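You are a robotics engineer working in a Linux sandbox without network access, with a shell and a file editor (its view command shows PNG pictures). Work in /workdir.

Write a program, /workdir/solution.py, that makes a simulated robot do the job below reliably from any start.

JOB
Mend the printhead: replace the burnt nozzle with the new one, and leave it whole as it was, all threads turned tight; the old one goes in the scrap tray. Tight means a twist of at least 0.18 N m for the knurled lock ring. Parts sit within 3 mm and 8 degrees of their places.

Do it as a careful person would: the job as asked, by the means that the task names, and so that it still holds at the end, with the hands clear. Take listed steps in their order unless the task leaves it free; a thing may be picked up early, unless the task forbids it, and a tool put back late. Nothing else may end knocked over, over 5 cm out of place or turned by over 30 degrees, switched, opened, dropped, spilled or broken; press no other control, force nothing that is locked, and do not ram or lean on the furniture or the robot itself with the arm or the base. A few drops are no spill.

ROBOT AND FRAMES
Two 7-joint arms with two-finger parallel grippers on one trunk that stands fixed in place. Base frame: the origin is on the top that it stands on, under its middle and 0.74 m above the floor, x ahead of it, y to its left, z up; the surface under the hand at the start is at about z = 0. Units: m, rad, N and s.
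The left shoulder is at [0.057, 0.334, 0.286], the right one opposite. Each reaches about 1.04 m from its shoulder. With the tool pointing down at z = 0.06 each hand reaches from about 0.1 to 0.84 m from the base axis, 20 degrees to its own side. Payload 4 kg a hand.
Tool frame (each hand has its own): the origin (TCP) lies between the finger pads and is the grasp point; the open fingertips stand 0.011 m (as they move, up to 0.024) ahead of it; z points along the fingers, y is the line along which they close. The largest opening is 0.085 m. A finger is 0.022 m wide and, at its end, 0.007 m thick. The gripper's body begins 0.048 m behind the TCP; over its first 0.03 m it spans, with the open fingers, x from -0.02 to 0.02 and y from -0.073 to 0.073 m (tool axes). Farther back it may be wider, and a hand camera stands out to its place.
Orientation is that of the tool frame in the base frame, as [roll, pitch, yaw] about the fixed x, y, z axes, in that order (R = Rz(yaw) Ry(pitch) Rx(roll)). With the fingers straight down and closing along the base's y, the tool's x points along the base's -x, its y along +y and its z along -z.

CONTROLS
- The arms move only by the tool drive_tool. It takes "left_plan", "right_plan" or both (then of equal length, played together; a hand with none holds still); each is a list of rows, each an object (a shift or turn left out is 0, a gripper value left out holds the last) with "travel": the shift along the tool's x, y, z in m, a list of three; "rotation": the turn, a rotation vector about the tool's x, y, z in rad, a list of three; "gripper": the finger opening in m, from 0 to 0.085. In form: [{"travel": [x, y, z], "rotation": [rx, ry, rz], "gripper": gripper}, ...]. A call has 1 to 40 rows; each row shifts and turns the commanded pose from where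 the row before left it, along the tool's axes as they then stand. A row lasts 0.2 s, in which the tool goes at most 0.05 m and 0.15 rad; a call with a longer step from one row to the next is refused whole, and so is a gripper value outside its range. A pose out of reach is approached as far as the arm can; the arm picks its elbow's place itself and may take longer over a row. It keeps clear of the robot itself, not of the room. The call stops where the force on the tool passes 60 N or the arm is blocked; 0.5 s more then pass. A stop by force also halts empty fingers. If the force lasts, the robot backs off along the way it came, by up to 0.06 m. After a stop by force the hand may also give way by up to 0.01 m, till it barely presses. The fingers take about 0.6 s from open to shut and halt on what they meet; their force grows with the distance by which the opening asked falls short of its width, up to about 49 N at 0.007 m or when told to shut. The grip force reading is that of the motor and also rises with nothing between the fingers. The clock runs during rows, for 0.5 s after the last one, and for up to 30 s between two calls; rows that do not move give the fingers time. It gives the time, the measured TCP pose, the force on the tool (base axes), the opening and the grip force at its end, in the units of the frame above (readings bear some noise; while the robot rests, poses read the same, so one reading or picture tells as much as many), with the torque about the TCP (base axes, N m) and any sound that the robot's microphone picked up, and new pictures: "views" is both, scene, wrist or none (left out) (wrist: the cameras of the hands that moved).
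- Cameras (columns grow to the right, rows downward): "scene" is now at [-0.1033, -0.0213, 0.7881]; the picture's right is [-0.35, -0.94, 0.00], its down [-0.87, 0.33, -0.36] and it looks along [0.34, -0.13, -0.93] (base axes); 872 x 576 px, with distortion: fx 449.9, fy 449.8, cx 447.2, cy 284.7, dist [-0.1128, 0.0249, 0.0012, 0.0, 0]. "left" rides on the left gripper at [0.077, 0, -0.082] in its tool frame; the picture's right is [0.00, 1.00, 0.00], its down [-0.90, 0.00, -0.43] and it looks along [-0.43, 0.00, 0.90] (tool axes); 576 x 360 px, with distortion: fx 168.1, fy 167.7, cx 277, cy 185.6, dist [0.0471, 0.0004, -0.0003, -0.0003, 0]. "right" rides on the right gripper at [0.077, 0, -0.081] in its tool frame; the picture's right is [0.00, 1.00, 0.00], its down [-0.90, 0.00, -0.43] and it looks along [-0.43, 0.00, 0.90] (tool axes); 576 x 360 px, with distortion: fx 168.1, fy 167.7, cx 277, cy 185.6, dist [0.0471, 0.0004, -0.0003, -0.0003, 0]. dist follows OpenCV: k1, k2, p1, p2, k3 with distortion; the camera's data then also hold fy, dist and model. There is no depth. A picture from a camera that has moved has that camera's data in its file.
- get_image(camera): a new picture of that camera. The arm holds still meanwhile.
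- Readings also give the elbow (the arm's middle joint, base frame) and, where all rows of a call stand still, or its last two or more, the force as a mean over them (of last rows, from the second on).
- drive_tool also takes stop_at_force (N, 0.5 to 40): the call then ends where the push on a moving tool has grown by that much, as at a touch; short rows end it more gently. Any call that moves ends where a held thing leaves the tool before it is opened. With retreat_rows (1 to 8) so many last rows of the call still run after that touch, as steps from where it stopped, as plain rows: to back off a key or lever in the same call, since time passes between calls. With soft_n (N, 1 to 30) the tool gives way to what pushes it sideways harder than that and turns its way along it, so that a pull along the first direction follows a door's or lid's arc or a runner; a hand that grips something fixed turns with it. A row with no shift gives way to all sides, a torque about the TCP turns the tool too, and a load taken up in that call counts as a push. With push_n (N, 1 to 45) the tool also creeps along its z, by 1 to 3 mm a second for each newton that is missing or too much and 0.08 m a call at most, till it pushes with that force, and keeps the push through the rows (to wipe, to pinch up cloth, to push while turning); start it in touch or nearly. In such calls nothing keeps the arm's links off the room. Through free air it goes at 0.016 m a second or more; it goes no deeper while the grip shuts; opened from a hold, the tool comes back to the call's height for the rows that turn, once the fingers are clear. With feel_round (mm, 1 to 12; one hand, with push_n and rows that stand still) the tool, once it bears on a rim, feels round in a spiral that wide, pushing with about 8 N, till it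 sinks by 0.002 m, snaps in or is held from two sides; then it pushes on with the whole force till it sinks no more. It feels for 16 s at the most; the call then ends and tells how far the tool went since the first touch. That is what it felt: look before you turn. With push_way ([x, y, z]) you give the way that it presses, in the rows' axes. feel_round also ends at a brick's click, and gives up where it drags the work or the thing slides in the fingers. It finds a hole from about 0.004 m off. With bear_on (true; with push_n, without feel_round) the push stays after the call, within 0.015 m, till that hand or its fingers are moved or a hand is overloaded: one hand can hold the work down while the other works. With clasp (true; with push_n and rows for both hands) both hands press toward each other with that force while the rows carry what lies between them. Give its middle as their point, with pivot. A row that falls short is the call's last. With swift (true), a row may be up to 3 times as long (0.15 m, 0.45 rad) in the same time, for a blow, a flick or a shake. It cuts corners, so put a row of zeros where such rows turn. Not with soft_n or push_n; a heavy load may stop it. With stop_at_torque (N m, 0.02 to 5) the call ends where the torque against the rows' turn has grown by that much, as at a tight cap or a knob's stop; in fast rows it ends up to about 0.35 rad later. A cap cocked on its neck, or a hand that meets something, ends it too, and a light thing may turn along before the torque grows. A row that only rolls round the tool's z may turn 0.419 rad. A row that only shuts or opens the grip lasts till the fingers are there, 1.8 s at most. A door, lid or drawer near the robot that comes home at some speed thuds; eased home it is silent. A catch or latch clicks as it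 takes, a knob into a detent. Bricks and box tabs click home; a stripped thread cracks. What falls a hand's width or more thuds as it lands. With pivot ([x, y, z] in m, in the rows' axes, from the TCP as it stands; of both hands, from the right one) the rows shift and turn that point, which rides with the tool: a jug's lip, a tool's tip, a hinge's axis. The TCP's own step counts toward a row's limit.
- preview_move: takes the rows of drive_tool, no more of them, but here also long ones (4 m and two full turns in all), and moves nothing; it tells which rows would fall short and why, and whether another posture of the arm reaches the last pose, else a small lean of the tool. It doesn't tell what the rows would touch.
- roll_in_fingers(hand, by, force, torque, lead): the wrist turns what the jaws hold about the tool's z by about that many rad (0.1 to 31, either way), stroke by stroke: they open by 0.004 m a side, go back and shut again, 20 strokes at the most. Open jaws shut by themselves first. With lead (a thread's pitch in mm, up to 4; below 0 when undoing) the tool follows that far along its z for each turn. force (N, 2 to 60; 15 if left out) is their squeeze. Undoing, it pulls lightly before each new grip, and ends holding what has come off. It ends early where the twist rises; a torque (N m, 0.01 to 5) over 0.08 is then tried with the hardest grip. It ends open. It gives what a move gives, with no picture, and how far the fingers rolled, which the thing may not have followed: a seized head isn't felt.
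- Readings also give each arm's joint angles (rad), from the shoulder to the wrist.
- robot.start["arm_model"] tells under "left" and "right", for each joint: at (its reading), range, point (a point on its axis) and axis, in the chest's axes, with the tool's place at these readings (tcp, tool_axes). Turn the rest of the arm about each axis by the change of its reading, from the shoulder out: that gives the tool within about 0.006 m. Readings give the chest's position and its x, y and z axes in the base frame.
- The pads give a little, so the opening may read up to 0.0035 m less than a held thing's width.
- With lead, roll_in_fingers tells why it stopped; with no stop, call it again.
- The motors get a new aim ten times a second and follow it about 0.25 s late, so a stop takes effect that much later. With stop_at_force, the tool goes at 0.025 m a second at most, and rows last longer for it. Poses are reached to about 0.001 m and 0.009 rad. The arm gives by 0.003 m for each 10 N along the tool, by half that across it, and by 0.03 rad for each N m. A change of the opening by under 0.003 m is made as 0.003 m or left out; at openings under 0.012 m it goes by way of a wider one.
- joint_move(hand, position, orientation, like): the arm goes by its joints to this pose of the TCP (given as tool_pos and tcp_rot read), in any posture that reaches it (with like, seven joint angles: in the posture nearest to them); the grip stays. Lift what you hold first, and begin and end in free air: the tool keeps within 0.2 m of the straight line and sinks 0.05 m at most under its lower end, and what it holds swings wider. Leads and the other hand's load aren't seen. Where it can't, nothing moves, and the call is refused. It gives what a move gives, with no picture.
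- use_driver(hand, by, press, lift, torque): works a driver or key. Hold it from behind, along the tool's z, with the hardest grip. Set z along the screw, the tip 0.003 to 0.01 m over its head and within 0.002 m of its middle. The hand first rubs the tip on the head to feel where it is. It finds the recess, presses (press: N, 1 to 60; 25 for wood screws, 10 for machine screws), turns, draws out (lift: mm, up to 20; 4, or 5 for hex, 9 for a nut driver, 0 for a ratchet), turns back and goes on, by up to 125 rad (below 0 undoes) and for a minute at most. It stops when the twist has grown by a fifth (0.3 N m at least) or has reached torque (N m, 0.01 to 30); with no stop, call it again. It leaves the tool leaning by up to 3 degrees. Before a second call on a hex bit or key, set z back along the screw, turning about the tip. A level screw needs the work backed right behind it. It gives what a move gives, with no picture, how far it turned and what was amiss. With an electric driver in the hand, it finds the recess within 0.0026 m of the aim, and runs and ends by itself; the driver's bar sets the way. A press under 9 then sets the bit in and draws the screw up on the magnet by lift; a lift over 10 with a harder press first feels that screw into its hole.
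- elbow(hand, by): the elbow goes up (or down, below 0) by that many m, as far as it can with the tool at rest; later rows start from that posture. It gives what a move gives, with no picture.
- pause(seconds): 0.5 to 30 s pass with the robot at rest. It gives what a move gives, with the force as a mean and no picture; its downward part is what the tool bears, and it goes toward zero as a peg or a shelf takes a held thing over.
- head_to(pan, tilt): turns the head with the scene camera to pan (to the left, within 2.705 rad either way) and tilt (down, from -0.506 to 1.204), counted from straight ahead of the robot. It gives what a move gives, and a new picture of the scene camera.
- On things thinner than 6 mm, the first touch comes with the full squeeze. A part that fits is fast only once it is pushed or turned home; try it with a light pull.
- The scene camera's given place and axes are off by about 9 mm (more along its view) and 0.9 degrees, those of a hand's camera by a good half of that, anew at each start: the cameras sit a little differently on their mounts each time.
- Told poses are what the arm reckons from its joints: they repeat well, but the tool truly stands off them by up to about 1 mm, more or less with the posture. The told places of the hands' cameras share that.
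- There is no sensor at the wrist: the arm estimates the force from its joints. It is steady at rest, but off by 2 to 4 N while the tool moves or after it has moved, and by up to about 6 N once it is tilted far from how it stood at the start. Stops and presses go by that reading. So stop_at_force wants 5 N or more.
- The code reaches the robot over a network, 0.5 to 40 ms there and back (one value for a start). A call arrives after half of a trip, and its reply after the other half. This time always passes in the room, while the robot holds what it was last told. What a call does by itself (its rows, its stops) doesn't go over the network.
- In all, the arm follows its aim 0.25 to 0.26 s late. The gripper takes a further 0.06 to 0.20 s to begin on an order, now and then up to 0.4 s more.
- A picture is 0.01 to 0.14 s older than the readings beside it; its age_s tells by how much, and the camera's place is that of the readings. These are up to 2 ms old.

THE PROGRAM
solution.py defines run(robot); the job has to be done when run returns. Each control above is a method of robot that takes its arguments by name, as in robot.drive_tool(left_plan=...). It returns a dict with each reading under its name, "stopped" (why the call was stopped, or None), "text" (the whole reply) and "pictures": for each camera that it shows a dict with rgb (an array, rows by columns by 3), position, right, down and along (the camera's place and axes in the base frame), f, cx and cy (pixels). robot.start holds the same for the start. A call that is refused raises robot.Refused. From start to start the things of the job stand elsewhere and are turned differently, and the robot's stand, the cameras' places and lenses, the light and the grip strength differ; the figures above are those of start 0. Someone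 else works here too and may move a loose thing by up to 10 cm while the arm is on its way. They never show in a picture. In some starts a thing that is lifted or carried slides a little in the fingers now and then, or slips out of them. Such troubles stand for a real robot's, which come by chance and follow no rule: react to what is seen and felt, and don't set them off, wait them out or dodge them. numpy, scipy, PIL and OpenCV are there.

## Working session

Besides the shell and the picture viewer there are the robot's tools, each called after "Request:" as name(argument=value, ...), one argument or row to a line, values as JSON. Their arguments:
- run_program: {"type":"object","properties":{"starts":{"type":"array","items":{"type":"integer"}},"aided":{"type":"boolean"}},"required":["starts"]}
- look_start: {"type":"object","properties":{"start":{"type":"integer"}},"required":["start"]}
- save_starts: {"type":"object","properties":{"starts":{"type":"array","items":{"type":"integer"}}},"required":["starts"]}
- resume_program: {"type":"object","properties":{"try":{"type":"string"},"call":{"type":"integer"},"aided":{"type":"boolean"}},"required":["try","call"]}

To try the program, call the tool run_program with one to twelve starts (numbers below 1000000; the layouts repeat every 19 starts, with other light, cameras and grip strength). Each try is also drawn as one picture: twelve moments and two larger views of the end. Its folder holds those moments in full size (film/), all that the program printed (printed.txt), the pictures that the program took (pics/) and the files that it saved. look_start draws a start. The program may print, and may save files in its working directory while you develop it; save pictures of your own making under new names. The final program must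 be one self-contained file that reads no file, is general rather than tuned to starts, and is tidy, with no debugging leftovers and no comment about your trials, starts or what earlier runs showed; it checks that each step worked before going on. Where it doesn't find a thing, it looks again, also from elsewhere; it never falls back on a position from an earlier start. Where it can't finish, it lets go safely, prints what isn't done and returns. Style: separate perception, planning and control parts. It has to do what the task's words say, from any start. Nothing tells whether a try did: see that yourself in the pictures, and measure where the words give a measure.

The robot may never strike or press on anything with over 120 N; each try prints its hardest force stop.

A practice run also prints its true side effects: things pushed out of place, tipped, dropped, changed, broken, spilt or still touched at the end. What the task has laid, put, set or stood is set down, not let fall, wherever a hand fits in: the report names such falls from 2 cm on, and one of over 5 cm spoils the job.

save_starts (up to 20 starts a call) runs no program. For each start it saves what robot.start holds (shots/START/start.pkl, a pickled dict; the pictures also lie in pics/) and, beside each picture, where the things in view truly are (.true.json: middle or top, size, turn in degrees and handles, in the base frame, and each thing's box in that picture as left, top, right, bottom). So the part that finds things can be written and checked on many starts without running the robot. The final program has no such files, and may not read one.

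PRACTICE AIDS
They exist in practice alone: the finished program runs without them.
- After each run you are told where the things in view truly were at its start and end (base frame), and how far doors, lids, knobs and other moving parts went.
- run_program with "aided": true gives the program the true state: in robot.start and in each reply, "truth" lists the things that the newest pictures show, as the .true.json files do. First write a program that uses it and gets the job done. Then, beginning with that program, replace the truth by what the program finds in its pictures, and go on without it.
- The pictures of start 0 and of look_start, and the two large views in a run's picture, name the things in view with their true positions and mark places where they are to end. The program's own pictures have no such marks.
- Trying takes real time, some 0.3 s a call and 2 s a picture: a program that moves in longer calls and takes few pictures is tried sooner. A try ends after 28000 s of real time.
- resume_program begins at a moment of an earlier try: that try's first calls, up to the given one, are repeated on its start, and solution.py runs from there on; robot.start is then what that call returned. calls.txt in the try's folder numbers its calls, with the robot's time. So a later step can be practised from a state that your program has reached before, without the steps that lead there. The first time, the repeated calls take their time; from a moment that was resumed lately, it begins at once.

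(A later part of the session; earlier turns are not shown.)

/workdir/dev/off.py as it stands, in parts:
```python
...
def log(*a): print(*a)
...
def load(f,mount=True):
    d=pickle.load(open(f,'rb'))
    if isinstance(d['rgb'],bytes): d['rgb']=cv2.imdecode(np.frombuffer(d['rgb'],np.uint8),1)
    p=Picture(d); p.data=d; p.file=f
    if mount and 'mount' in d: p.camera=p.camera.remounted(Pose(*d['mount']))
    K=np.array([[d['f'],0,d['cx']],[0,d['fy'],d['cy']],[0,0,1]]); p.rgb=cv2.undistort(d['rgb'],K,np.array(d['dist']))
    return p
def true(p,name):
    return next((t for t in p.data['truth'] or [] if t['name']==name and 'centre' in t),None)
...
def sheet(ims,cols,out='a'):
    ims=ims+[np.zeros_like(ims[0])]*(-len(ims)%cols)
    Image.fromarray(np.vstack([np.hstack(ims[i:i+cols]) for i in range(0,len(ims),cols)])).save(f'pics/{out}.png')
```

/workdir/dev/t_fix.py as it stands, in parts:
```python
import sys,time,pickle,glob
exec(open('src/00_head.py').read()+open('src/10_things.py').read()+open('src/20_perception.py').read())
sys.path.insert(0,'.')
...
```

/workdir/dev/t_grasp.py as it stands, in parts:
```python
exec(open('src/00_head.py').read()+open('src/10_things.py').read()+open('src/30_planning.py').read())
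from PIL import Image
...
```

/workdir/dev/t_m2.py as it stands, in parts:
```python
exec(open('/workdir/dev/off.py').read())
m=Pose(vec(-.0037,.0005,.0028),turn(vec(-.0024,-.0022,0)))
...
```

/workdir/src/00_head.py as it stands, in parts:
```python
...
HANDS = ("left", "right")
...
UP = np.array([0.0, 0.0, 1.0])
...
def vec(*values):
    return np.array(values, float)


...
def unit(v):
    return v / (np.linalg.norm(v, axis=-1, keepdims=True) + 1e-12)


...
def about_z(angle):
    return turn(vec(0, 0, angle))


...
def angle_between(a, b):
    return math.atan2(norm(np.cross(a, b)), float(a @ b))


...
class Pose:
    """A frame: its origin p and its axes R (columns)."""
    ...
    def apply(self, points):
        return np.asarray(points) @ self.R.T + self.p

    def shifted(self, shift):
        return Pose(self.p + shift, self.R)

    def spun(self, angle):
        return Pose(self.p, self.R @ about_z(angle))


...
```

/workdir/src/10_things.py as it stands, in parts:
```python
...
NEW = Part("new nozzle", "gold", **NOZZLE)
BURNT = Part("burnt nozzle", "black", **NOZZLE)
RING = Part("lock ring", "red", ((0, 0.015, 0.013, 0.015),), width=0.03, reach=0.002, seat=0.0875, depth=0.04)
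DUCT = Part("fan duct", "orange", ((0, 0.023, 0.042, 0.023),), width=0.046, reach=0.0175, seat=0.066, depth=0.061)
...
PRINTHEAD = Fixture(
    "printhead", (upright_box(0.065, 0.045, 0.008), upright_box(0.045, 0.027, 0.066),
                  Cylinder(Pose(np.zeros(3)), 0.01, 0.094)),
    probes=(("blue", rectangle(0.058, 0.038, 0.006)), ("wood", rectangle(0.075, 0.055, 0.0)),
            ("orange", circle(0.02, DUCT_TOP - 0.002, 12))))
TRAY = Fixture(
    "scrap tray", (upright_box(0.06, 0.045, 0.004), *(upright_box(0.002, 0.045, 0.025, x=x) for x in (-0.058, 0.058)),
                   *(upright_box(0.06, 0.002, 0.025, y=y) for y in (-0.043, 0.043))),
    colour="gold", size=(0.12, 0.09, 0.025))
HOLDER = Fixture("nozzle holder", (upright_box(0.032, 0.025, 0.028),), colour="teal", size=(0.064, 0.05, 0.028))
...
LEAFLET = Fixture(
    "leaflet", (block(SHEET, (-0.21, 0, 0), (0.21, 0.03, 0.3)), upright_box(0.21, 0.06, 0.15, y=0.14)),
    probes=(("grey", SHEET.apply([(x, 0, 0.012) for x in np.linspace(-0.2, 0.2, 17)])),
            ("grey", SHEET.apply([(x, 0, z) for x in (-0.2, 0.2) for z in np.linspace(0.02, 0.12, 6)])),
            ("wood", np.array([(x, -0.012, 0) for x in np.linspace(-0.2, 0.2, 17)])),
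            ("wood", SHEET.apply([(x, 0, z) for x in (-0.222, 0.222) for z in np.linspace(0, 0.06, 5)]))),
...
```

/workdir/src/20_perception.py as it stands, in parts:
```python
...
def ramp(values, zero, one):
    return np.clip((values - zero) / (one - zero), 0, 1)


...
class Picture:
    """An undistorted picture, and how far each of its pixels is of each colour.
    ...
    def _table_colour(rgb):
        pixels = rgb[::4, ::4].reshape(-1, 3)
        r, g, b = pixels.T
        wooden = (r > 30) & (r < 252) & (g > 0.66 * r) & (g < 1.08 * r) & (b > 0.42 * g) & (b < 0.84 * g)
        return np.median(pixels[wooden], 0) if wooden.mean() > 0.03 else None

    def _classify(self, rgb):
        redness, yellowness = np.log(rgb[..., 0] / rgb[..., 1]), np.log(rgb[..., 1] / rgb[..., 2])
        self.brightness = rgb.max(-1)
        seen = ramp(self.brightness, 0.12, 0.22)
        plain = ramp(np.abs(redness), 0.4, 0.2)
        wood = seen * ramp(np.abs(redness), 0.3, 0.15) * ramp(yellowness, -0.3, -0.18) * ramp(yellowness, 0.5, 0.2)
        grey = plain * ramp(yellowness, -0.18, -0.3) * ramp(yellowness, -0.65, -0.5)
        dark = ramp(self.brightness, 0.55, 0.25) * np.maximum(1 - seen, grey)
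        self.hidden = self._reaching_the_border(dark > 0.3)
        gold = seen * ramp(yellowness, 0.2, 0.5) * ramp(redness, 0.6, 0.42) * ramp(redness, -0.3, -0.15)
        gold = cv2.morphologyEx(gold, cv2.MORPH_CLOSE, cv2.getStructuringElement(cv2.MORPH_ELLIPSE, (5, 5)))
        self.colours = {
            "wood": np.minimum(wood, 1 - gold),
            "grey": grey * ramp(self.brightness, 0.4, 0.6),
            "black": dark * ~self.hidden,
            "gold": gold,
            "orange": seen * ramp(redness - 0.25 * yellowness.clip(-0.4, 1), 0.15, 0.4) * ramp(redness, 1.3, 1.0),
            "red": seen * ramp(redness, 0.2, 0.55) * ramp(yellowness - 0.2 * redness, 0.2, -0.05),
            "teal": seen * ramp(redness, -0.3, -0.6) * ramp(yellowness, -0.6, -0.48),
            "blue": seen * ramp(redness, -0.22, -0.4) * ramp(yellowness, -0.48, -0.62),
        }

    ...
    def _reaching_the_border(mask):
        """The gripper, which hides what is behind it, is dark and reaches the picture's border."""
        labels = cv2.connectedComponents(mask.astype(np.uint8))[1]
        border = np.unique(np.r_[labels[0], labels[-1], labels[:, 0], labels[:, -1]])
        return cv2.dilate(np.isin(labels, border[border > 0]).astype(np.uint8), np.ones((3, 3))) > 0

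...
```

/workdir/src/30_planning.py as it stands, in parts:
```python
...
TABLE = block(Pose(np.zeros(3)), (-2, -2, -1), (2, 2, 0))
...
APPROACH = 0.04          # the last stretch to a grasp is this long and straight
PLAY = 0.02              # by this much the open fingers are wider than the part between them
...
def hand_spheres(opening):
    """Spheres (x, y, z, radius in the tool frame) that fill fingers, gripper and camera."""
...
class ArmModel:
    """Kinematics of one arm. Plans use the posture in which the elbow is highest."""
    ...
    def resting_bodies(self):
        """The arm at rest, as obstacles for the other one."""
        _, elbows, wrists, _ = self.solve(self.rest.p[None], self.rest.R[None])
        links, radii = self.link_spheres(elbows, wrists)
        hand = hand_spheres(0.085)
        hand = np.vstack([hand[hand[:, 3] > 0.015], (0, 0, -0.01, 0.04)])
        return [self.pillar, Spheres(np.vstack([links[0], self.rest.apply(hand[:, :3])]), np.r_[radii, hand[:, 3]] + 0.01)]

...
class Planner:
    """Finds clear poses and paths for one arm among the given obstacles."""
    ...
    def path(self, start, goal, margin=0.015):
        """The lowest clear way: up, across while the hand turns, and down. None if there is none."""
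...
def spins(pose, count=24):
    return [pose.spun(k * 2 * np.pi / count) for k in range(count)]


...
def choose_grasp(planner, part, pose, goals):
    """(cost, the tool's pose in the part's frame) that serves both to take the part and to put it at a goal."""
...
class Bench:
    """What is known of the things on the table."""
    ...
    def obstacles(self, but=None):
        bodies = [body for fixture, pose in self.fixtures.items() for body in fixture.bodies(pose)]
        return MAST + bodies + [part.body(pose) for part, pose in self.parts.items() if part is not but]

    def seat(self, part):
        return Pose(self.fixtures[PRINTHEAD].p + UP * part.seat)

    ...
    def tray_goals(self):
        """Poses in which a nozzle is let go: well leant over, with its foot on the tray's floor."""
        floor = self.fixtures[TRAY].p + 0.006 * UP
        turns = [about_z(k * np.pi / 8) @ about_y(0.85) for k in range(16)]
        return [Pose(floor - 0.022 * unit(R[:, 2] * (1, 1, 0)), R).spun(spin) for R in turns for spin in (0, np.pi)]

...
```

Request:
run_program(
  starts=[0,4],
  aided=true,
)

```text
start 0: the program ran to its end; ended at 482 s after 179 calls; force stops 0; side effects: none; picture: runs/014_start0/film.png
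truly, at the start (base frame, m): new nozzle middle [0.158, 0.051, 0.023], turned -156.0 degrees; fan duct middle [0.29, 0.065, 0.087], turned -90.0 degrees; burnt nozzle middle [0.29, 0.065, 0.097], turned -90.0 degrees; scrap tray top [0.29, -0.175, 0.004], turned -90.0 degrees; nozzle holder middle [0.27, 0.255, 0.014], turned -90.0 degrees; scrap tray middle [0.29, -0.175, 0.013], turned -90.0 degrees; printhead leaflet middle [0.622, -0.008, 0.133], turned -90.0 degrees
truly, at the end (base frame, m): new nozzle middle [0.158, 0.051, 0.023], turned -156.0 degrees; knurled lock ring middle [0.39, 0.186, 0.007], turned -134.0 degrees; fan duct middle [0.431, 0.065, 0.021], turned -75.0 degrees; burnt nozzle middle [0.289, -0.189, 0.012], turned -52.0 degrees; scrap tray top [0.29, -0.175, 0.004], turned -90.0 degrees; scrap tray middle [0.29, -0.175, 0.013], turned -90.0 degrees; nozzle holder middle [0.27, 0.255, 0.014], turned -90.0 degrees; printhead leaflet middle [0.622, -0.008, 0.133], turned -90.0 degrees
Trouble: there is no clear way for the right hand.
Trouble: there is no clear way for the right hand.
Trouble: there is no clear way for the right hand.
Trouble: there is no clear way for the right hand.
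Trouble: there is no clear way for the right hand.
Not done: put the burnt nozzle in the scrap tray; put the new nozzle in; screw the lock ring tight; press the fan duct home; take the hands clear.

start 4: the program ran to its end; ended at 273 s after 86 calls; force stops 0; side effects: none; picture: runs/014_start4/film.png
truly, at the start (base frame, m): new nozzle middle [0.281, -0.077, 0.023], turned -176.0 degrees; knurled lock ring middle [0.24, 0.065, 0.094], turned -90.0 degrees; fan duct middle [0.24, 0.065, 0.087], turned -90.0 degrees; burnt nozzle middle [0.24, 0.065, 0.097], turned -90.0 degrees; scrap tray top [0.24, -0.175, 0.004], turned -90.0 degrees; printhead leaflet middle [0.489, -0.027, 0.133], turned -82.0 degrees; scrap tray middle [0.24, -0.175, 0.013], turned -90.0 degrees; nozzle holder middle [0.22, 0.255, 0.014], turned -90.0 degrees
truly, at the end (base frame, m): new nozzle middle [0.281, -0.077, 0.023], turned -176.0 degrees; knurled lock ring middle [0.321, 0.225, 0.007], turned -147.0 degrees; fan duct middle [0.1, 0.104, 0.021], turned -60.0 degrees; burnt nozzle middle [0.24, 0.065, 0.097], turned -90.0 degrees; scrap tray top [0.24, -0.175, 0.004], turned -90.0 degrees; nozzle holder middle [0.22, 0.255, 0.014], turned -90.0 degrees; scrap tray middle [0.24, -0.175, 0.013], turned -90.0 degrees; printhead leaflet middle [0.489, -0.027, 0.133], turned -82.0 degrees
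Trouble: there is no clear way for the left hand.
Trouble: there is no clear way for the left hand.
Trouble: there is no clear way for the left hand.
Trouble: there is no clear way for the left hand.
Trouble: there is no clear way for the left hand.
Not done: put the burnt nozzle in the scrap tray; put the new nozzle in; screw the lock ring tight; press the fan duct home; take the hands clear.
```

```bash
cd /workdir; sed -n '/STEP unscrew/,$p' runs/014_start0/log.txt | cut -c1-250 | head -90
```

```text
STEP unscrew the lock ring
  #54 126.7 drive r n1  p 0.3796 -0.3901 0.3262 r [-3.14, -0.002, -0.185] F [1.1, 0.6, -1.2] w 0.0504 g 0.0 q7 0.024  
  #55 131.4 drive l n21  p 0.3797 0.3892 0.3277 r [-3.14, 0.0, 0.189] F [-0.1, -2.0, -0.2] w 0.0655 g 0.2 q7 0.026  
  #56 137.0 drive r n25  p 0.2899 0.0665 0.1542 r [3.14, -0.005, -0.951] F [0.2, 0.5, -0.4] w 0.0504 g 0.2 q7 -2.014  
  #57 137.9 drive r n2  p 0.2902 0.0659 0.1488 r [3.14, -0.004, -0.951] F [1.4, 1.3, -0.4] w 0.0504 g 0.0 q7 -2.011  
  #58 140.3 drive r n9 {'stop_at_force': 9} p 0.2902 0.0655 0.1129 r [3.14, -0.004, -0.951] F [1.8, -0.5, -0.4] w 0.0504 g 0.0 q7 -2.011  
KEYS ['stopped', 'text', 'time', 'chest position', 'chest axes', 'head pan, tilt', 'fingers rolled', 'strokes', 'truth', 'pictures']
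  #59 153.3 roll_ r n0 {'by': -4.0, 'lead': -1.0, 'force': 30} p 0.2899 0.0654 0.1137 r [3.14, 0.005, 3.041] F [0.8, 0.1, -1.0] w 0.0452 g 0.0 q7 1.293  ['fingers rolled: -3.997', 'strokes: 2']
  #60 160.4 drive r n33  p 0.2902 0.0659 0.1128 r [3.14, 0.003, -0.96] F [0.9, 2.3, -0.1] w 0.0452 g 0.0 q7 -1.958  
  #61 161.2 drive r n1  p 0.2901 0.0660 0.1128 r [3.141, 0.003, -0.958] F [0.8, 0.9, 0.3] w 0.0452 g 0.0 q7 -1.958  
  #62 173.9 roll_ r n0 {'by': -4.0, 'lead': -1.0, 'force': 30} p 0.2904 0.0656 0.1136 r [-3.14, 0.0, 3.045] F [-0.1, 1.4, -0.5] w 0.0448 g 0.1 q7 1.34  ['fingers rolled: -3.997', 'strokes: 2']
  #63 181.0 drive r n33  p 0.2905 0.0661 0.1128 r [-3.14, 0.004, -0.953] F [-1.3, 0.5, -0.4] w 0.0448 g 0.0 q7 -1.92  
  #64 181.8 drive r n1  p 0.2907 0.0660 0.1127 r [-3.14, 0.004, -0.951] F [-1.3, 0.5, -0.4] w 0.0448 g 0.0 q7 -1.918  
  #65 194.5 roll_ r n0 {'by': -4.0, 'lead': -1.0, 'force': 30} p 0.2901 0.0655 0.1132 r [-3.14, 0.004, 3.047] F [1.5, 0.4, -0.7] w 0.0448 g 0.2 q7 1.36  ['fingers rolled: -3.997', 'strokes: 2']
  #66 201.6 drive r n33  p 0.2900 0.0660 0.1129 r [3.14, 0.004, -0.954] F [1.0, 0.4, -0.1] w 0.0448 g 0.1 q7 -1.899  
  #67 202.4 drive r n1  p 0.2902 0.0659 0.1129 r [3.14, 0.003, -0.953] F [1.1, 0.5, 0.1] w 0.0448 g 0.1 q7 -1.895  
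  #68 215.1 roll_ r n0 {'by': -4.0, 'lead': -1.0, 'force': 30} p 0.2903 0.0655 0.1136 r [3.14, 0.002, 3.045] F [0.7, 0.2, 0.4] w 0.0439 g 0.1 q7 1.379  ['fingers rolled: -3.997', 'strokes: 2']
  #69 222.3 drive r n33  p 0.2906 0.0662 0.1134 r [3.141, 0.001, -0.953] F [1.3, 0.6, -0.1] w 0.0439 g 0.1 q7 -1.868  
  #70 223.1 drive r n1  p 0.2894 0.0659 0.1124 r [3.141, 0.001, -0.951] F [1.8, 1.2, 0.6] w 0.0439 g 0.0 q7 -1.868  
  #71 233.6 roll_ r n0 {'by': -4.0, 'lead': -1.0, 'force': 30} p 0.2891 0.0654 0.1182 r [3.141, 0.002, 3.046] F [1.2, 1.5, -0.4] w 0.0301 g 49.0 q7 1.403  ['fingers rolled: -3.997', 'strokes: 2', 'stopped: it has come off its thread and is still held
  #72 236.0 drive r n9  p 0.2891 0.0653 0.1557 r [3.141, 0.0, 3.046] F [-0.5, 0.5, -0.4] w 0.0301 g 48.8 q7 1.449 HOLDERR [ 0.1 -0.3 -3.1] tilt 0/0 
  #73 242.2 drive r n28  p 0.3900 0.1861 0.0468 r [-3.136, 0.0, 1.052] F [0.8, 0.3, -0.8] w 0.0292 g 48.8 q7 -0.15 HOLDERR [-1.   0.6 -3. ] tilt 0/0 
  #74 243.3 elbow r n0 {'by': 0.3} p 0.3898 0.1860 0.0480 r [-3.136, 0.0, 1.054] F [0.5, 1.9, 0.8] w 0.0292 g 48.4 q7 -0.093 HOLDERR [-1.3 -0.1 -2.8] tilt 0/0 ['right hand out of reach, approached as far as the arm can: row 1']
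  #75 picture right lower
  #76 244.3 drive r n2  p 0.3900 0.1862 0.0401 r [-3.136, 0.0, 1.052] F [0.4, 1.1, -0.3] w 0.0292 g 48.3 q7 -0.094 HOLDERR [-0.2  0.2 -3.7] tilt 0/0 
  #77 246.6 drive r n8 {'stop_at_force': 8} p 0.3902 0.1867 0.0242 r [-3.14, -0.002, 1.051] F [-0.2, 0.6, 0.5] w 0.0292 g 48.5 q7 -0.101 HOLDERR [-0.7  0.2 -3.6] tilt 0/0 ['stopped in row 8 (right hand): TOUCH']
LOWERED lock ring [ 0.1  0.7 -1.1]
  #78 247.7 drive r n1  p 0.3902 0.1866 0.0241 r [-3.14, -0.002, 1.051] F [0.0, 0.3, -0.3] w 0.05 g 0.1 q7 -0.101  
  #79 248.9 drive r n3  p 0.3898 0.1863 0.0639 r [-3.14, -0.002, 1.051] F [1.2, -0.1, 0.8] w 0.05 g 0.0 q7 -0.093  
STEP put the burnt nozzle in the scrap tray
GRASP burnt nozzle [('left', inf), ('right', np.float64(1.0))] (array([ 9.,  2., 49.]), 45)
  #80 251.2 drive r n1  p 0.3898 0.1865 0.0635 r [-3.14, -0.002, 1.051] F [1.0, 0.1, 1.0] w 0.032 g 0.0 q7 -0.093  
  #81 254.6 drive r n14  p 0.3267 0.0751 0.1517 r [3.141, 0.787, 0.262] F [0.0, 1.3, -1.8] w 0.032 g 0.1 q7 -0.6  
  #82 255.3 drive r n1  p 0.3240 0.0750 0.1497 r [-3.14, 0.787, 0.264] F [0.5, 0.0, -0.4] w 0.032 g 0.1 q7 -0.599  
  #83 257.6 drive r n9 {'stop_at_force': 9} p 0.2990 0.0689 0.1248 r [-3.14, 0.787, 0.264] F [-0.3, 0.5, -0.5] w 0.032 g 0.1 q7 -0.583  
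  #84 258.8 drive r n1  p 0.2992 0.0684 0.1247 r [3.14, 0.787, 0.262] F [0.0, -1.6, -0.5] w 0.0124 g 48.5 q7 -0.583  
  #85 260.9 drive r n8  p 0.2989 0.0684 0.1566 r [-3.14, 0.785, 0.264] F [0.0, -0.6, -0.8] w 0.0121 g 48.9 q7 -0.604 HOLDERR [-0.1  0.  -0.1] tilt 1/0 
  #86 266.1 drive r n22  p 0.2802 -0.1758 0.0813 r [2.944, -0.04, 0.576] F [0.5, 1.1, -0.6] w 0.0121 g 47.9 q7 -0.796 HOLDERR [-1.   0.   0.2] tilt 48/48 
  #87 picture right scrap_burnt_nozzle
   fixture scrap tray 1 0.76 [ 0.292 -0.174]
  #88 picture right lower
  #89 267.2 drive r n2  p 0.2810 -0.1757 0.0760 r [2.944, -0.04, 0.576] F [0.3, 0.4, -0.6] w 0.0121 g 49.7 q7 -0.815 HOLDERR [-0.9  0.2 -0.1] tilt 48/48 
  #90 270.3 drive r n13 {'stop_at_force': 8} p 0.2812 -0.1761 0.0453 r [2.942, -0.044, 0.574] F [0.5, 1.0, -0.9] w 0.0121 g 48.8 q7 -0.932 HOLDERR [-0.   0.4 -0.6] tilt 55/49 ['stopped in row 13 (right hand): TOUCH']
LOWERED burnt nozzle [ 0.2 -0.4 -0.6]
  #91 271.5 drive r n1  p 0.2812 -0.1761 0.0453 r [2.942, -0.044, 0.574] F [0.5, 0.9, -0.7] w 0.032 g 0.1 q7 -0.932  
  #92 272.6 drive r n3  p 0.2757 -0.1695 0.0847 r [2.943, -0.046, 0.574] F [1.6, 0.6, 0.5] w 0.032 g 0.0 q7 -0.815  
  #93 277.8 drive r n23  p 0.2869 -0.1797 0.0842 r [-3.14, -0.002, -1.965] F [0.5, 0.9, 0.9] w 0.032 g 0.0 q7 -2.201  
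  #94 278.8 drive r n1  p 0.2869 -0.1796 0.0842 r [-3.14, -0.002, -1.965] F [0.3, 0.9, 0.7] w 0.0599 g 0.1 q7 -2.199  
  #95 picture right inspect
  #96 280.5 drive r n5  p 0.3706 -0.1360 0.0901 r [3.134, -0.004, -1.569] F [1.2, 0.8, 0.0] w 0.0599 g 0.2 q7 -1.913  
  #97 picture right inspect
  #98 282.2 drive r n5  p 0.4294 -0.0631 0.0898 r [3.14, -0.005, -1.964] F [1.1, 0.1, -0.1] w 0.0599 g 0.1 q7 -2.306  
  #99 picture right inspect
  #100 289.2 drive r n32  p 0.4326 -0.0540 0.0894 r [3.14, 0.0, 1.18] F [1.1, 0.3, -0.3] w 0.0599 g 0.1 q7 0.176  
  #101 290.3 elbow r n0 {'by': 0.3} p 0.4325 -0.0538 0.0898 r [3.14, 0.0, 1.178] F [-0.1, 0.7, 0.3] w 0.0599 g 0.0 q7 0.239  ['right hand out of reach, approached as far as the arm can: row 1']
  #102 picture right inspect
  #103 294.1 drive r n16  p 0.4271 -0.0569 0.0895 r [-3.136, -0.002, 2.752] F [0.8, 0.5, -0.1] w 0.0599 g 0.0 q7 1.51  
  #104 295.9 elbow r n0 {'by': 0.3} p 0.4267 -0.0569 0.0902 r [-3.138, 0.0, 2.75] F [1.2, 0.0, 0.4] w 0.0599 g 0.0 q7 1.899  ['right hand out of reach, approached as far as the arm can: row 1']
  #105 picture right inspect
  #106 302.1 drive r n28  p 0.3812 -0.3891 0.3259 r [3.14, 0.002, -0.181] F [-0.8, 1.5, -0.8] w 0.0599 g 0.2 q7 0.026  
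  #109 314.0 drive r n40  p 0.1916 -0.0557 0.1299 r [-2.742, 0.384, -3.089] F [-0.3, 1.3, 0.1] w 0.0599 g 0.1 q7 1.056  
  #110 316.3 drive r n9  p 0.2393 0.0683 0.0749 r [-2.482, 0.248, -2.66] F [-0.4, 1.0, 0.8] w 0.0599 g 0.0 q7 1.518  
  #111 317.8 elbow r n0 {'by': 0.3} p 0.2394 0.0682 0.0752 r [-2.482, 0.251, -2.66] F [-0.7, 1.0, 0.9] w 0.0599 g 0.1 q7 1.695  ['right hand out of reach, approached as far as the arm can: row 1']
  #112 picture right inspect
  #113 321.7 drive r n15  p 0.2652 0.1157 0.0857 r [-2.817, 0.134, 2.777] F [-0.7, 1.2, 0.0] w 0.0599 g 0.1 q7 1.468  
  #114 picture right inspect
  #115 324.2 drive r n9  p 0.2457 0.0960 0.0861 r [3.004, 0.322, 2.732] F [-0.2, 0.2, 0.1] w 0.0599 g 0.1 q7 1.049  
  #116 picture right inspect
TROUBLE there is no clear way for the right hand
  #117 325.5 drive r n3  p 0.2319 0.0960 0.1233 r [3.005, 0.321, 2.733] F [0.4, 0.6, 0.1] w 0.0599 g 0.1 q7 1.058  
  #118 331.8 drive r n28  p 0.3814 -0.3906 0.3261 r [-3.14, 0.004, -0.185] F [0.1, 0.5, 0.0] w 0.0599 g 0.0 q7 0.07  
  #121 343.7 drive r n40  p 0.1922 -0.0562 0.1298 r [-2.749, 0.384, -3.088] F [0.2, 1.5, 0.5] w 0.0599 g 0.0 q7 1.3  
  #122 346.0 drive r n9  p 0.2400 0.0689 0.0746 r [-2.482, 0.244, -2.665] F [-1.2, 1.9, 0.4] w 0.0599 g 0.1 q7 1.744  
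  #123 picture right inspect
  #124 347.8 drive r n6  p 0.2529 0.0547 0.0870 r [-2.798, -0.002, -2.356] F [0.3, 1.3, -0.1] w 0.0599 g 0.1 q7 2.234  
  #125 picture right inspect
TROUBLE there is no clear way for the right hand
  #126 349.2 drive r n3  p 0.2431 0.0649 0.1244 r [-2.794, 0.002, -2.355] F [-0.4, 1.2, -0.6] w 0.0599 g 0.0 q7 2.253  
  #127 357.7 drive r n40  p 0.3652 -0.3376 0.3020 r [3.11, -0.018, 0.304] F [1.2, 1.6, -1.1] w 0.0599 g 0.0 q7 0.291  
  #128 359.5 drive r n6  p 0.3814 -0.3908 0.3256 r [-3.14, -0.002, -0.183] F [0.4, 0.0, -0.1] w 0.0599 g 0.1 q7 0.044  
  #131 371.4 drive r n40  p 0.1926 -0.0559 0.1303 r [-2.747, 0.386, -3.093] F [-0.9, 1.4, -0.2] w 0.0599 g 0.0 q7 1.176  
  #132 373.7 drive r n9  p 0.2406 0.0690 0.0756 r [-2.484, 0.251, -2.661] F [-0.2, -0.6, -0.3] w 0.0599 g 0.1 q7 1.623  
  #133 picture right inspect
  #134 376.8 drive r n12  p 0.2440 0.1101 0.0910 r [3.138, 0.0, 2.747] F [0.7, 0.6, -0.2] w 0.0599 g 0.0 q7 1.339  
  #135 picture right inspect
  #136 379.7 drive r n11  p 0.3095 0.1453 0.0907 r [-3.14, -0.002, 1.569] F [0.8, 0.9, 0.2] w 0.0599 g 0.1 q7 0.483  
  #137 picture right inspect
  #138 382.9 drive r n13  p 0.3506 0.1403 0.0746 r [-3.137, 0.701, 0.004] F [1.0, 0.0, -0.9] w 0.0599 g 0.0 q7 -0.637  
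  #139 picture right inspect
  #140 387.6 drive r n20  p 0.3091 0.1344 0.0912 r [3.138, 0.005, -1.573] F [0.7, 0.6, 0.3] w 0.0599 g 0.1 q7 -2.164  
```

```bash
cd /workdir && sed -n '/STEP put the burnt/,$p' runs/014_start4/log.txt | cut -c1-250 | head -30
```

```text
STEP put the burnt nozzle in the scrap tray
GRASP burnt nozzle [('left', np.float64(2.02)), ('right', inf)] (array([-15.,   4.,  36.]), 90)
  #80 255.1 drive l n1  p 0.3799 0.3904 0.3252 r [3.14, 0.0, 0.188] F [-1.8, 0.6, 0.1] w 0.0323 g 0.0 q7 0.056  
  #81 262.4 drive r n34  p 0.3779 -0.3918 0.3255 r [-3.136, -0.002, -0.183] F [-1.1, 0.5, -0.7] w 0.05 g 0.1 q7 0.028  
TROUBLE there is no clear way for the left hand
GRASP burnt nozzle [('left', np.float64(2.02)), ('right', inf)] (array([-15.,   4.,  36.]), 90)
  #82 264.6 drive l n1  p 0.3799 0.3904 0.3251 r [3.14, 0.0, 0.188] F [-1.8, 0.7, 0.3] w 0.0323 g 0.0 q7 0.054  
TROUBLE there is no clear way for the left hand
GRASP burnt nozzle [('left', np.float64(2.02)), ('right', inf)] (array([-15.,   4.,  36.]), 90)
  #83 266.9 drive l n1  p 0.3799 0.3904 0.3251 r [3.14, 0.0, 0.188] F [-1.7, 0.6, 0.5] w 0.0323 g 0.0 q7 0.056  
TROUBLE there is no clear way for the left hand
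GRASP burnt nozzle [('left', np.float64(2.02)), ('right', inf)] (array([-15.,   4.,  36.]), 90)
  #84 269.2 drive l n1  p 0.3799 0.3904 0.3251 r [3.14, 0.0, 0.188] F [-1.8, 0.6, 0.4] w 0.0323 g 0.0 q7 0.056  
TROUBLE there is no clear way for the left hand
GRASP burnt nozzle [('left', np.float64(2.02)), ('right', inf)] (array([-15.,   4.,  36.]), 90)
  #85 271.5 drive l n1  p 0.3799 0.3904 0.3251 r [3.14, 0.0, 0.188] F [-1.8, 0.5, 0.5] w 0.0323 g 0.1 q7 0.054  
TROUBLE there is no clear way for the left hand
FIXTURE scrap tray [ 1.8 -0.1] 0
FIXTURE nozzle holder [0.5 0.5] 1
FIXTURE printhead leaflet [2.3 2.3] -1
FIXTURE fan duct [140.7 -38.8] -30
END {'new nozzle': ([0.281, -0.077, 0.023], 0, -176.0, 0), 'knurled lock ring': ([0.321, 0.225, 0.007], 0, -147.0, 0), 'fan duct': ([0.1, 0.104, 0.021], 0, -60.0, 0), 'burnt nozzle': ([0.24, 0.065, 0.097], 0, -90.0, 0), 'printhead leaflet': ([0.489, 
```

```bash
cd /workdir && ls runs/014_start0/*.pkl | head -40 | tr '\n' ' ' && cat > dev/v.py <<'E'
# v.py out cols scale colour files... : pictures with a colour class beside them
exec(open('/workdir/dev/off.py').read())
cols,scale,colour=int(sys.argv[1]),float(sys.argv[2]),sys.argv[3]
ims=[]
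for f in sys.argv[4:]:
    p=load(f); a=p.rgb.copy(); cv2.putText(a,f.split('/',1)[1][:-4],(3,14),0,0.5,(255,0,255),1)
    ims.append(cv2.resize(a,(int(576*scale),int(360*scale)),interpolation=cv2.INTER_AREA))
    if colour!='-':
        b=np.dstack([p.colours[colour],p.colours['wood']*0.4,p.hidden*0.6]); ims.append(cv2.resize((b*255).astype(np.uint8),(int(576*scale),int(360*scale)),interpolation=cv2.INTER_AREA))
sheet(ims,cols)
E
python3 dev/v.py 2 1 black runs/014_start0/095_*.pkl runs/014_start0/087_*.pkl
```

```text
runs/014_start0/005_overviews.pkl runs/014_start0/008_calibrate_camera.pkl runs/014_start0/010_calibrate_camera.pkl runs/014_start0/012_calibrate_camera.pkl runs/014_start0/014_calibrate_camera.pkl runs/014_start0/017_calibrate_camera.pkl runs/014_start0/020_calibrate_camera.pkl runs/014_start0/022_calibrate_camera.pkl runs/014_start0/025_calibrate_camera.pkl runs/014_start0/028_calibrate_camera.pkl runs/014_start0/031_calibrate_camera.pkl runs/014_start0/033_overviews.pkl runs/014_start0/034_overviews.pkl runs/014_start0/036_inspect.pkl runs/014_start0/038_inspect.pkl runs/014_start0/041_inspect.pkl runs/014_start0/049_lower.pkl runs/014_start0/075_lower.pkl runs/014_start0/087_scrap_burnt_nozzle.pkl runs/014_start0/088_lower.pkl runs/014_start0/095_inspect.pkl runs/014_start0/097_inspect.pkl runs/014_start0/099_inspect.pkl runs/014_start0/102_inspect.pkl runs/014_start0/105_inspect.pkl runs/014_start0/107_overviews.pkl runs/014_start0/108_overviews.pkl runs/014_start0/112_inspect.pkl runs/014_start0/114_inspect.pkl runs/014_start0/116_inspect.pkl runs/014_start0/119_overviews.pkl runs/014_start0/120_overviews.pkl runs/014_start0/123_inspect.pkl runs/014_start0/125_inspect.pkl runs/014_start0/129_overviews.pkl runs/014_start0/130_overviews.pkl runs/014_start0/133_inspect.pkl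 runs/014_start0/135_inspect.pkl runs/014_start0/137_inspect.pkl runs/014_start0/139_inspect.pkl 
```

View /workdir/pics/a.png

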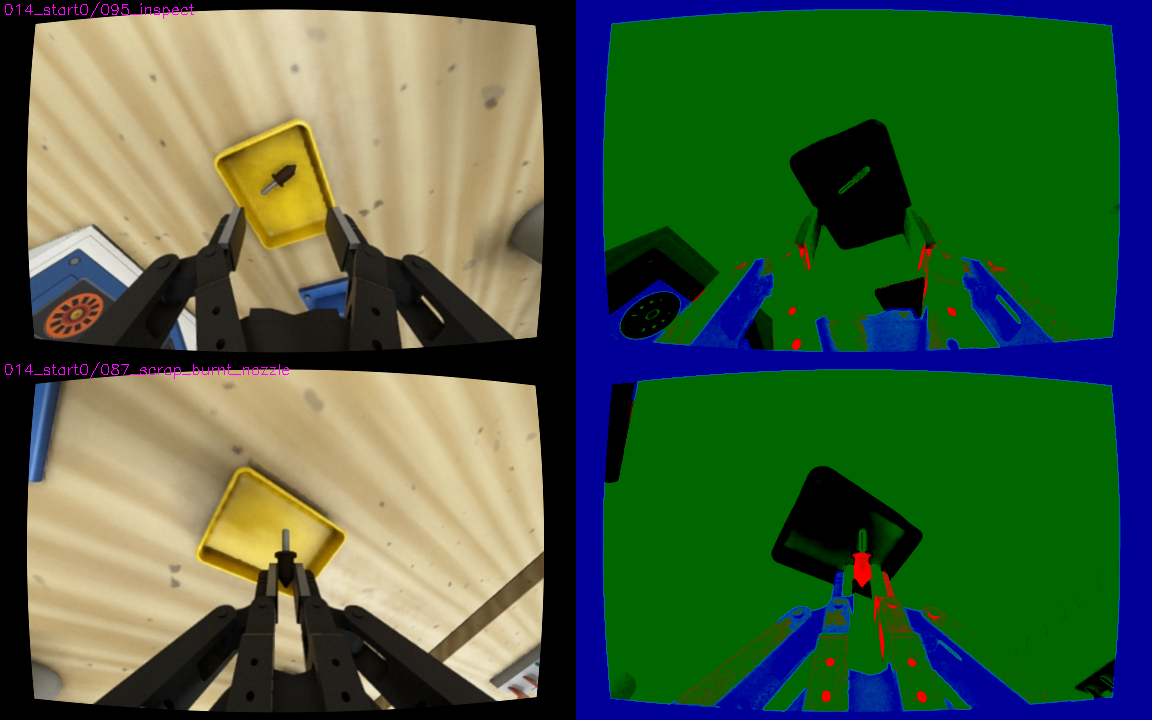

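```bash
cd /workdir && cat > dev/t_dark.py <<'E'
exec(open('/workdir/dev/off.py').read())
for f in ['runs/014_start0/095_inspect.pkl','runs/014_start0/087_scrap_burnt_nozzle.pkl']+sorted(glob.glob('runs/01[24]*/010_*.pkl')+glob.glob('runs/01[24]*/022_*.pkl')):
    p=load(f); t=Picture._table_colour(p.data['rgb'].astype(np.float32)); rel=(p.rgb+4.)/(t+4)
    def st(px):
        px=px.reshape(-1,3); b=px.max(1); r=np.log(px[:,0]/px[:,1]); y=np.log(px[:,1]/px[:,2])
        return ' '.join(f"{n} {np.round(np.percentile(v,[5,50,95]),2)}" for n,v in (('b',b),('r',r),('y',y)))
    print(f[5:24],t,'grip',st(np.vstack([rel[305:335,120:160].reshape(-1,3),rel[305:335,400:440].reshape(-1,3)])))
    if '095' in f: print('   nozzle',st(rel[171:178,282:292]))
    if '087' in f: print('   nozzle',st(rel[197:215,282:290]))
E
python3 dev/t_dark.py
```

```text
014_start0/095_insp [193. 174. 129.] grip b [0.07 0.14 0.94] r [-0.1  -0.02  0.08] y [-0.21 -0.11  0.09]
   nozzle b [0.22 0.27 0.3 ] r [0.16 0.19 0.25] y [-0.02  0.05  1.47]
014_start0/087_scra [202. 182. 135.] grip b [0.09 0.21 0.95] r [-0.08 -0.02  0.04] y [-0.23 -0.16  0.01]
   nozzle b [0.1  0.13 0.14] r [0.15 0.22 0.32] y [0.01 0.11 0.26]
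014_start0/010_cali [214. 190. 138.] grip b [0.07 0.19 0.25] r [-0.12 -0.06 -0.01] y [-0.24 -0.17 -0.07]
014_start0/022_cali [178. 159. 117.] grip b [0.07 0.17 1.09] r [-0.11 -0.07  0.03] y [-0.28 -0.19 -0.01]
014_start4/010_cali [145. 127.  86.] grip b [0.09 0.14 0.3 ] r [-0.19 -0.1  -0.02] y [-0.31 -0.22 -0.11]
```

```bash
cd /workdir && python3 - <<'E'
def sub(p,a,b):
    s=open(p).read(); assert a in s,(p,a); open(p,'w').write(s.replace(a,b))
sub('src/20_perception.py','''        dark = ramp(self.brightness, 0.55, 0.25) * np.maximum(1 - seen, grey)
        self.hidden = self._reaching_the_border(dark > 0.3)
''','''        dark = ramp(self.brightness, 0.5, 0.33) * ramp(np.abs(redness), 0.6, 0.4)
        brown = dark * ramp(cv2.GaussianBlur(redness, (0, 0), 1.0), 0.04, 0.12)
        self.hidden = self._reaching_the_border(dark - brown > 0.4)
''')
sub('src/20_perception.py','''np.minimum(wood, 1 - gold),''','''np.minimum(wood, 1 - np.maximum(gold, dark)),''')
sub('src/20_perception.py','''"black": dark * ~self.hidden,''','''"brown": brown,''')
sub('src/10_things.py','''"burnt nozzle", "black"''','''"burnt nozzle", "brown"''')
E
python3 dev/v.py 4 0.66 brown runs/014_start0/095_*.pkl runs/014_start0/087_*.pkl runs/014_start0/107_*.pkl runs/014_start0/112_*.pkl runs/014_start4/010*.pkl runs/014_start4/07*lower.pkl runs/014_start0/075*.pkl runs/014_start0/137*.pkl
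```

```text
(no output)
```

View /workdir/pics/a.png

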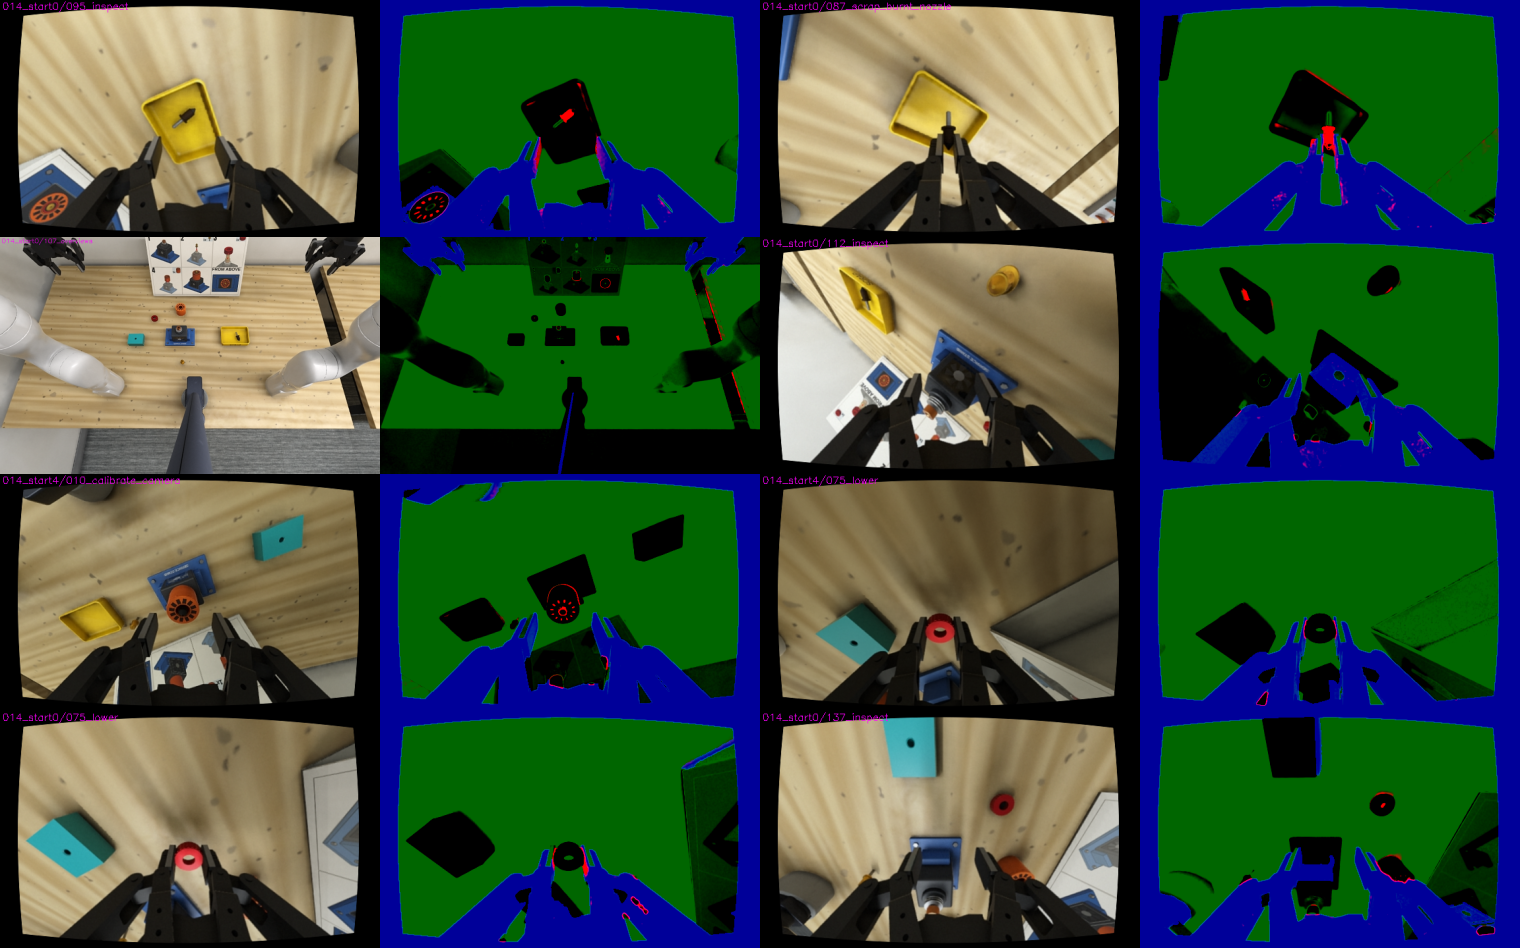

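```bash
cd /workdir && cat > dev/sub.py <<'E'
def sub(p,a,b):
    p='/workdir/src/'+[f for f in __import__('os').listdir('/workdir/src') if f.startswith(p)][0]
    s=open(p).read(); assert s.count(a)==1,(p,s.count(a),a); open(p,'w').write(s.replace(a,b))
E
python3 - <<'E'
exec(open('/workdir/dev/sub.py').read())
sub('20','''        brown = dark * ramp(cv2.GaussianBlur(redness, (0, 0), 1.0), 0.04, 0.12)
        self.hidden = self._reaching_the_border(dark - brown > 0.4)
''','''        brown = dark * ramp(cv2.GaussianBlur(redness, (0, 0), 1.0), 0.04, 0.12)
        self.hidden = self._reaching_the_border(dark - brown > 0.4)
        brown = cv2.morphologyEx(brown * ramp(yellowness, 1.6, 1.0), cv2.MORPH_OPEN, np.ones((3, 3)))
''')
sub('30','''        return [Pose(floor - 0.022 * unit(R[:, 2] * (1, 1, 0)), R).spun(spin) for R in turns for spin in (0, np.pi)]''',
'''        return [pose for R in turns for pose in spins(Pose(floor - 0.022 * unit(R[:, 2] * (1, 1, 0)), R))]''')
E
cat dev/t_grasp.py; cat dev/arm.py | cut -c1-200
```

```text
exec(open('src/00_head.py').read()+open('src/10_things.py').read()+open('src/30_planning.py').read())
from PIL import Image
rows=[]
for part in (NEW,RING,DUCT):
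    G=sorted(grasps(part),key=lambda g:g[0]); print(part.name,len(G))
    byl={}
    for c,g in G: byl.setdefault(round(math.degrees(math.atan2(g.axis[0],-g.axis[2]))),[]).append((c,g))
    ims=[]
    for l in sorted(byl):
        if l<0: continue
        im=np.full((330,330,3),255,np.uint8); f=lambda p:(int(165+p[0]*4000),int(310-p[2]*4000))
        for z0,r0,z1,r1 in part.profile+((0,.0025,.02,.0025),)*(part is NEW): cv2.fillPoly(im,[np.array([f((-r0,0,z0)),f((r0,0,z0)),f((r1,0,z1)),f((-r1,0,z1))])],(220,190,90))
        a=tips_ahead(part.width)
        for k,(c,g) in list(enumerate(byl[l]))[::-1]:
            cv2.polylines(im,[np.array([f(g.apply(vec(x,0,z))) for x,z in((-.011,a),(.011,a),(.011,a-.036),(-.011,a-.036))])],True,(255,0,0) if k==0 else (150,150,150),2 if k==0 else 1)
        cv2.putText(im,f'{l} n{len(byl[l])} c{byl[l][0][0]:.2f}',(5,20),0,0.6,(0,0,0)); ims.append(im)
    rows.append(np.hstack(ims+[np.zeros((330,330,3),np.uint8)]*(6-len(ims))))
Image.fromarray(np.vstack(rows)).save('pics/a.png')
ARM=b'\x80\x04\x95\xad\x06\x00\x00\x00\x00\x00\x00}\x94(\x8c\x04left\x94}\x94(\x8c\x02at\x94]\x94(G\xbf\xf0,\x9a\xfe\x1d\xa7\xb1G?\xe20\xbe\r\xed(\x8dG\xbf\xf9]N\x8f\xb0\x0b\xccG?\xfa\x04\x96g\xb5\xf1
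```

```bash
cd /workdir && cat > dev/world.py <<'E'
exec(open('/workdir/dev/off.py').read())
import json
NAMES={NEW:'new nozzle'}
def world(n):
    st=pickle.load(open(f'shots/{n}/start.pkl','rb'))
    arms={h:ArmModel(st['arm_model'][h],st['chest position']) for h in HANDS}
    T={}
    for f in glob.glob(f'shots/{n}/**/*.true.json',recursive=True):
        d=json.load(open(f)); d=d['things'] if isinstance(d,dict) else d
        for t in d:
            if 'centre' in t: T[t['name']]=t
    b=Bench()
    flat=lambda t:Pose(vec(*t['centre'][:2],0),about_z(math.radians(t['yaw'])))
    b.fixtures[PRINTHEAD]=flat(T['fan duct']); b.fixtures[TRAY]=flat(T['scrap tray']); b.fixtures[HOLDER]=flat(T['nozzle holder'])
    l=flat(T['printhead leaflet']); b.fixtures[LEAFLET]=Pose(l.apply(vec(0,-0.094,0)),l.R)
    b.parts.update({p:b.seat(p) for p in (DUCT,RING,BURNT)})
    b.parts[NEW]=Pose(vec(*T['new nozzle']['centre'])-UP*0.0225)
    class O:
        colours={'wood':None}
        def sample(s,l,pts): return np.ones(pts.shape[:-1])
    b.overview=O()
    return arms,b,T
def planner(arms,b,h,opening,but=None,load=None):
    other=arms['left' if h=='right' else 'right']
    return Planner(arms[h],[TABLE]+b.obstacles(but)+other.resting_bodies(),opening,load)
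E
cat > dev/t_plan.py <<'E'
exec(open('/workdir/dev/world.py').read())
for n in range(19):
    arms,b,T=world(n); del b.parts[DUCT],b.parts[RING]
    out=[]; t0=time.time()
    for h in HANDS:
        gp=planner(arms,b,h,BURNT.width+PLAY,BURNT,hand_spheres(BURNT.width))
        c,g=choose_grasp(gp,BURNT,b.parts[BURNT],b.tray_goals())
        out.append(f"{h} {c:.2f} {g and round(math.degrees(angle_between(g.axis,-UP)))}")
    t1=time.time(); B=b.parts.pop(BURNT)
    for h in HANDS:
        gp=planner(arms,b,h,NEW.width+PLAY,NEW,hand_spheres(NEW.width))
        c,g=choose_grasp(gp,NEW,b.parts[NEW],spins(B))
        ok=g and planner(arms,b,h,NEW.width+PLAY).path(arms[h].rest,(b.parts[NEW]@g).shifted(-APPROACH*(b.parts[NEW]@g).axis)) is not None
        out.append(f"| new {h} {c:.2f} {g and round(math.degrees(angle_between(g.axis,-UP)))} {ok}")
    print(n,*out,round(t1-t0,1),round(time.time()-t1,1))
E
python3 dev/t_plan.py
```

```text
0 left 0.18 0 right 0.17 0 | new left 0.16 0 True | new right 0.16 0 True 0.1 0.1
1 left 0.20 0 right 0.17 0 | new left 0.17 0 True | new right 0.16 0 True 0.1 0.1
2 left 0.18 0 right 0.18 0 | new left 0.99 30 True | new right 0.72 15 True 0.1 0.5
3 left 0.18 0 right 0.19 0 | new left 0.96 45 True | new right 0.58 15 True 0.1 0.4
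4 left 0.18 0 right 0.19 0 | new left 0.16 0 True | new right 0.17 0 True 0.1 0.1
5 left 0.18 0 right 0.20 0 | new left 0.20 0 True | new right 0.18 0 True 0.1 0.1
6 left 0.18 0 right 0.18 0 | new left 0.16 0 True | new right 0.17 0 True 0.1 0.1
7 left 0.19 0 right 0.19 0 | new left 0.75 30 True | new right 0.16 0 True 0.1 0.2
8 left 0.18 0 right 0.17 0 | new left 0.19 0 True | new right 0.22 0 True 0.1 0.1
9 left 0.20 0 right 0.19 0 | new left 0.51 15 True | new right 0.16 0 True 0.1 0.1
10 left 0.19 0 right 0.17 0 | new left 0.17 0 True | new right 0.16 0 True 0.1 0.1Traceback (most recent call last):
  File "/workdir/dev/t_plan.py", line 3, in <module>
    arms,b,T=world(n); del b.parts[DUCT],b.parts[RING]
             ~~~~~^^^
  File "<string>", line 14, in world
KeyError: 'nozzle holder'
```

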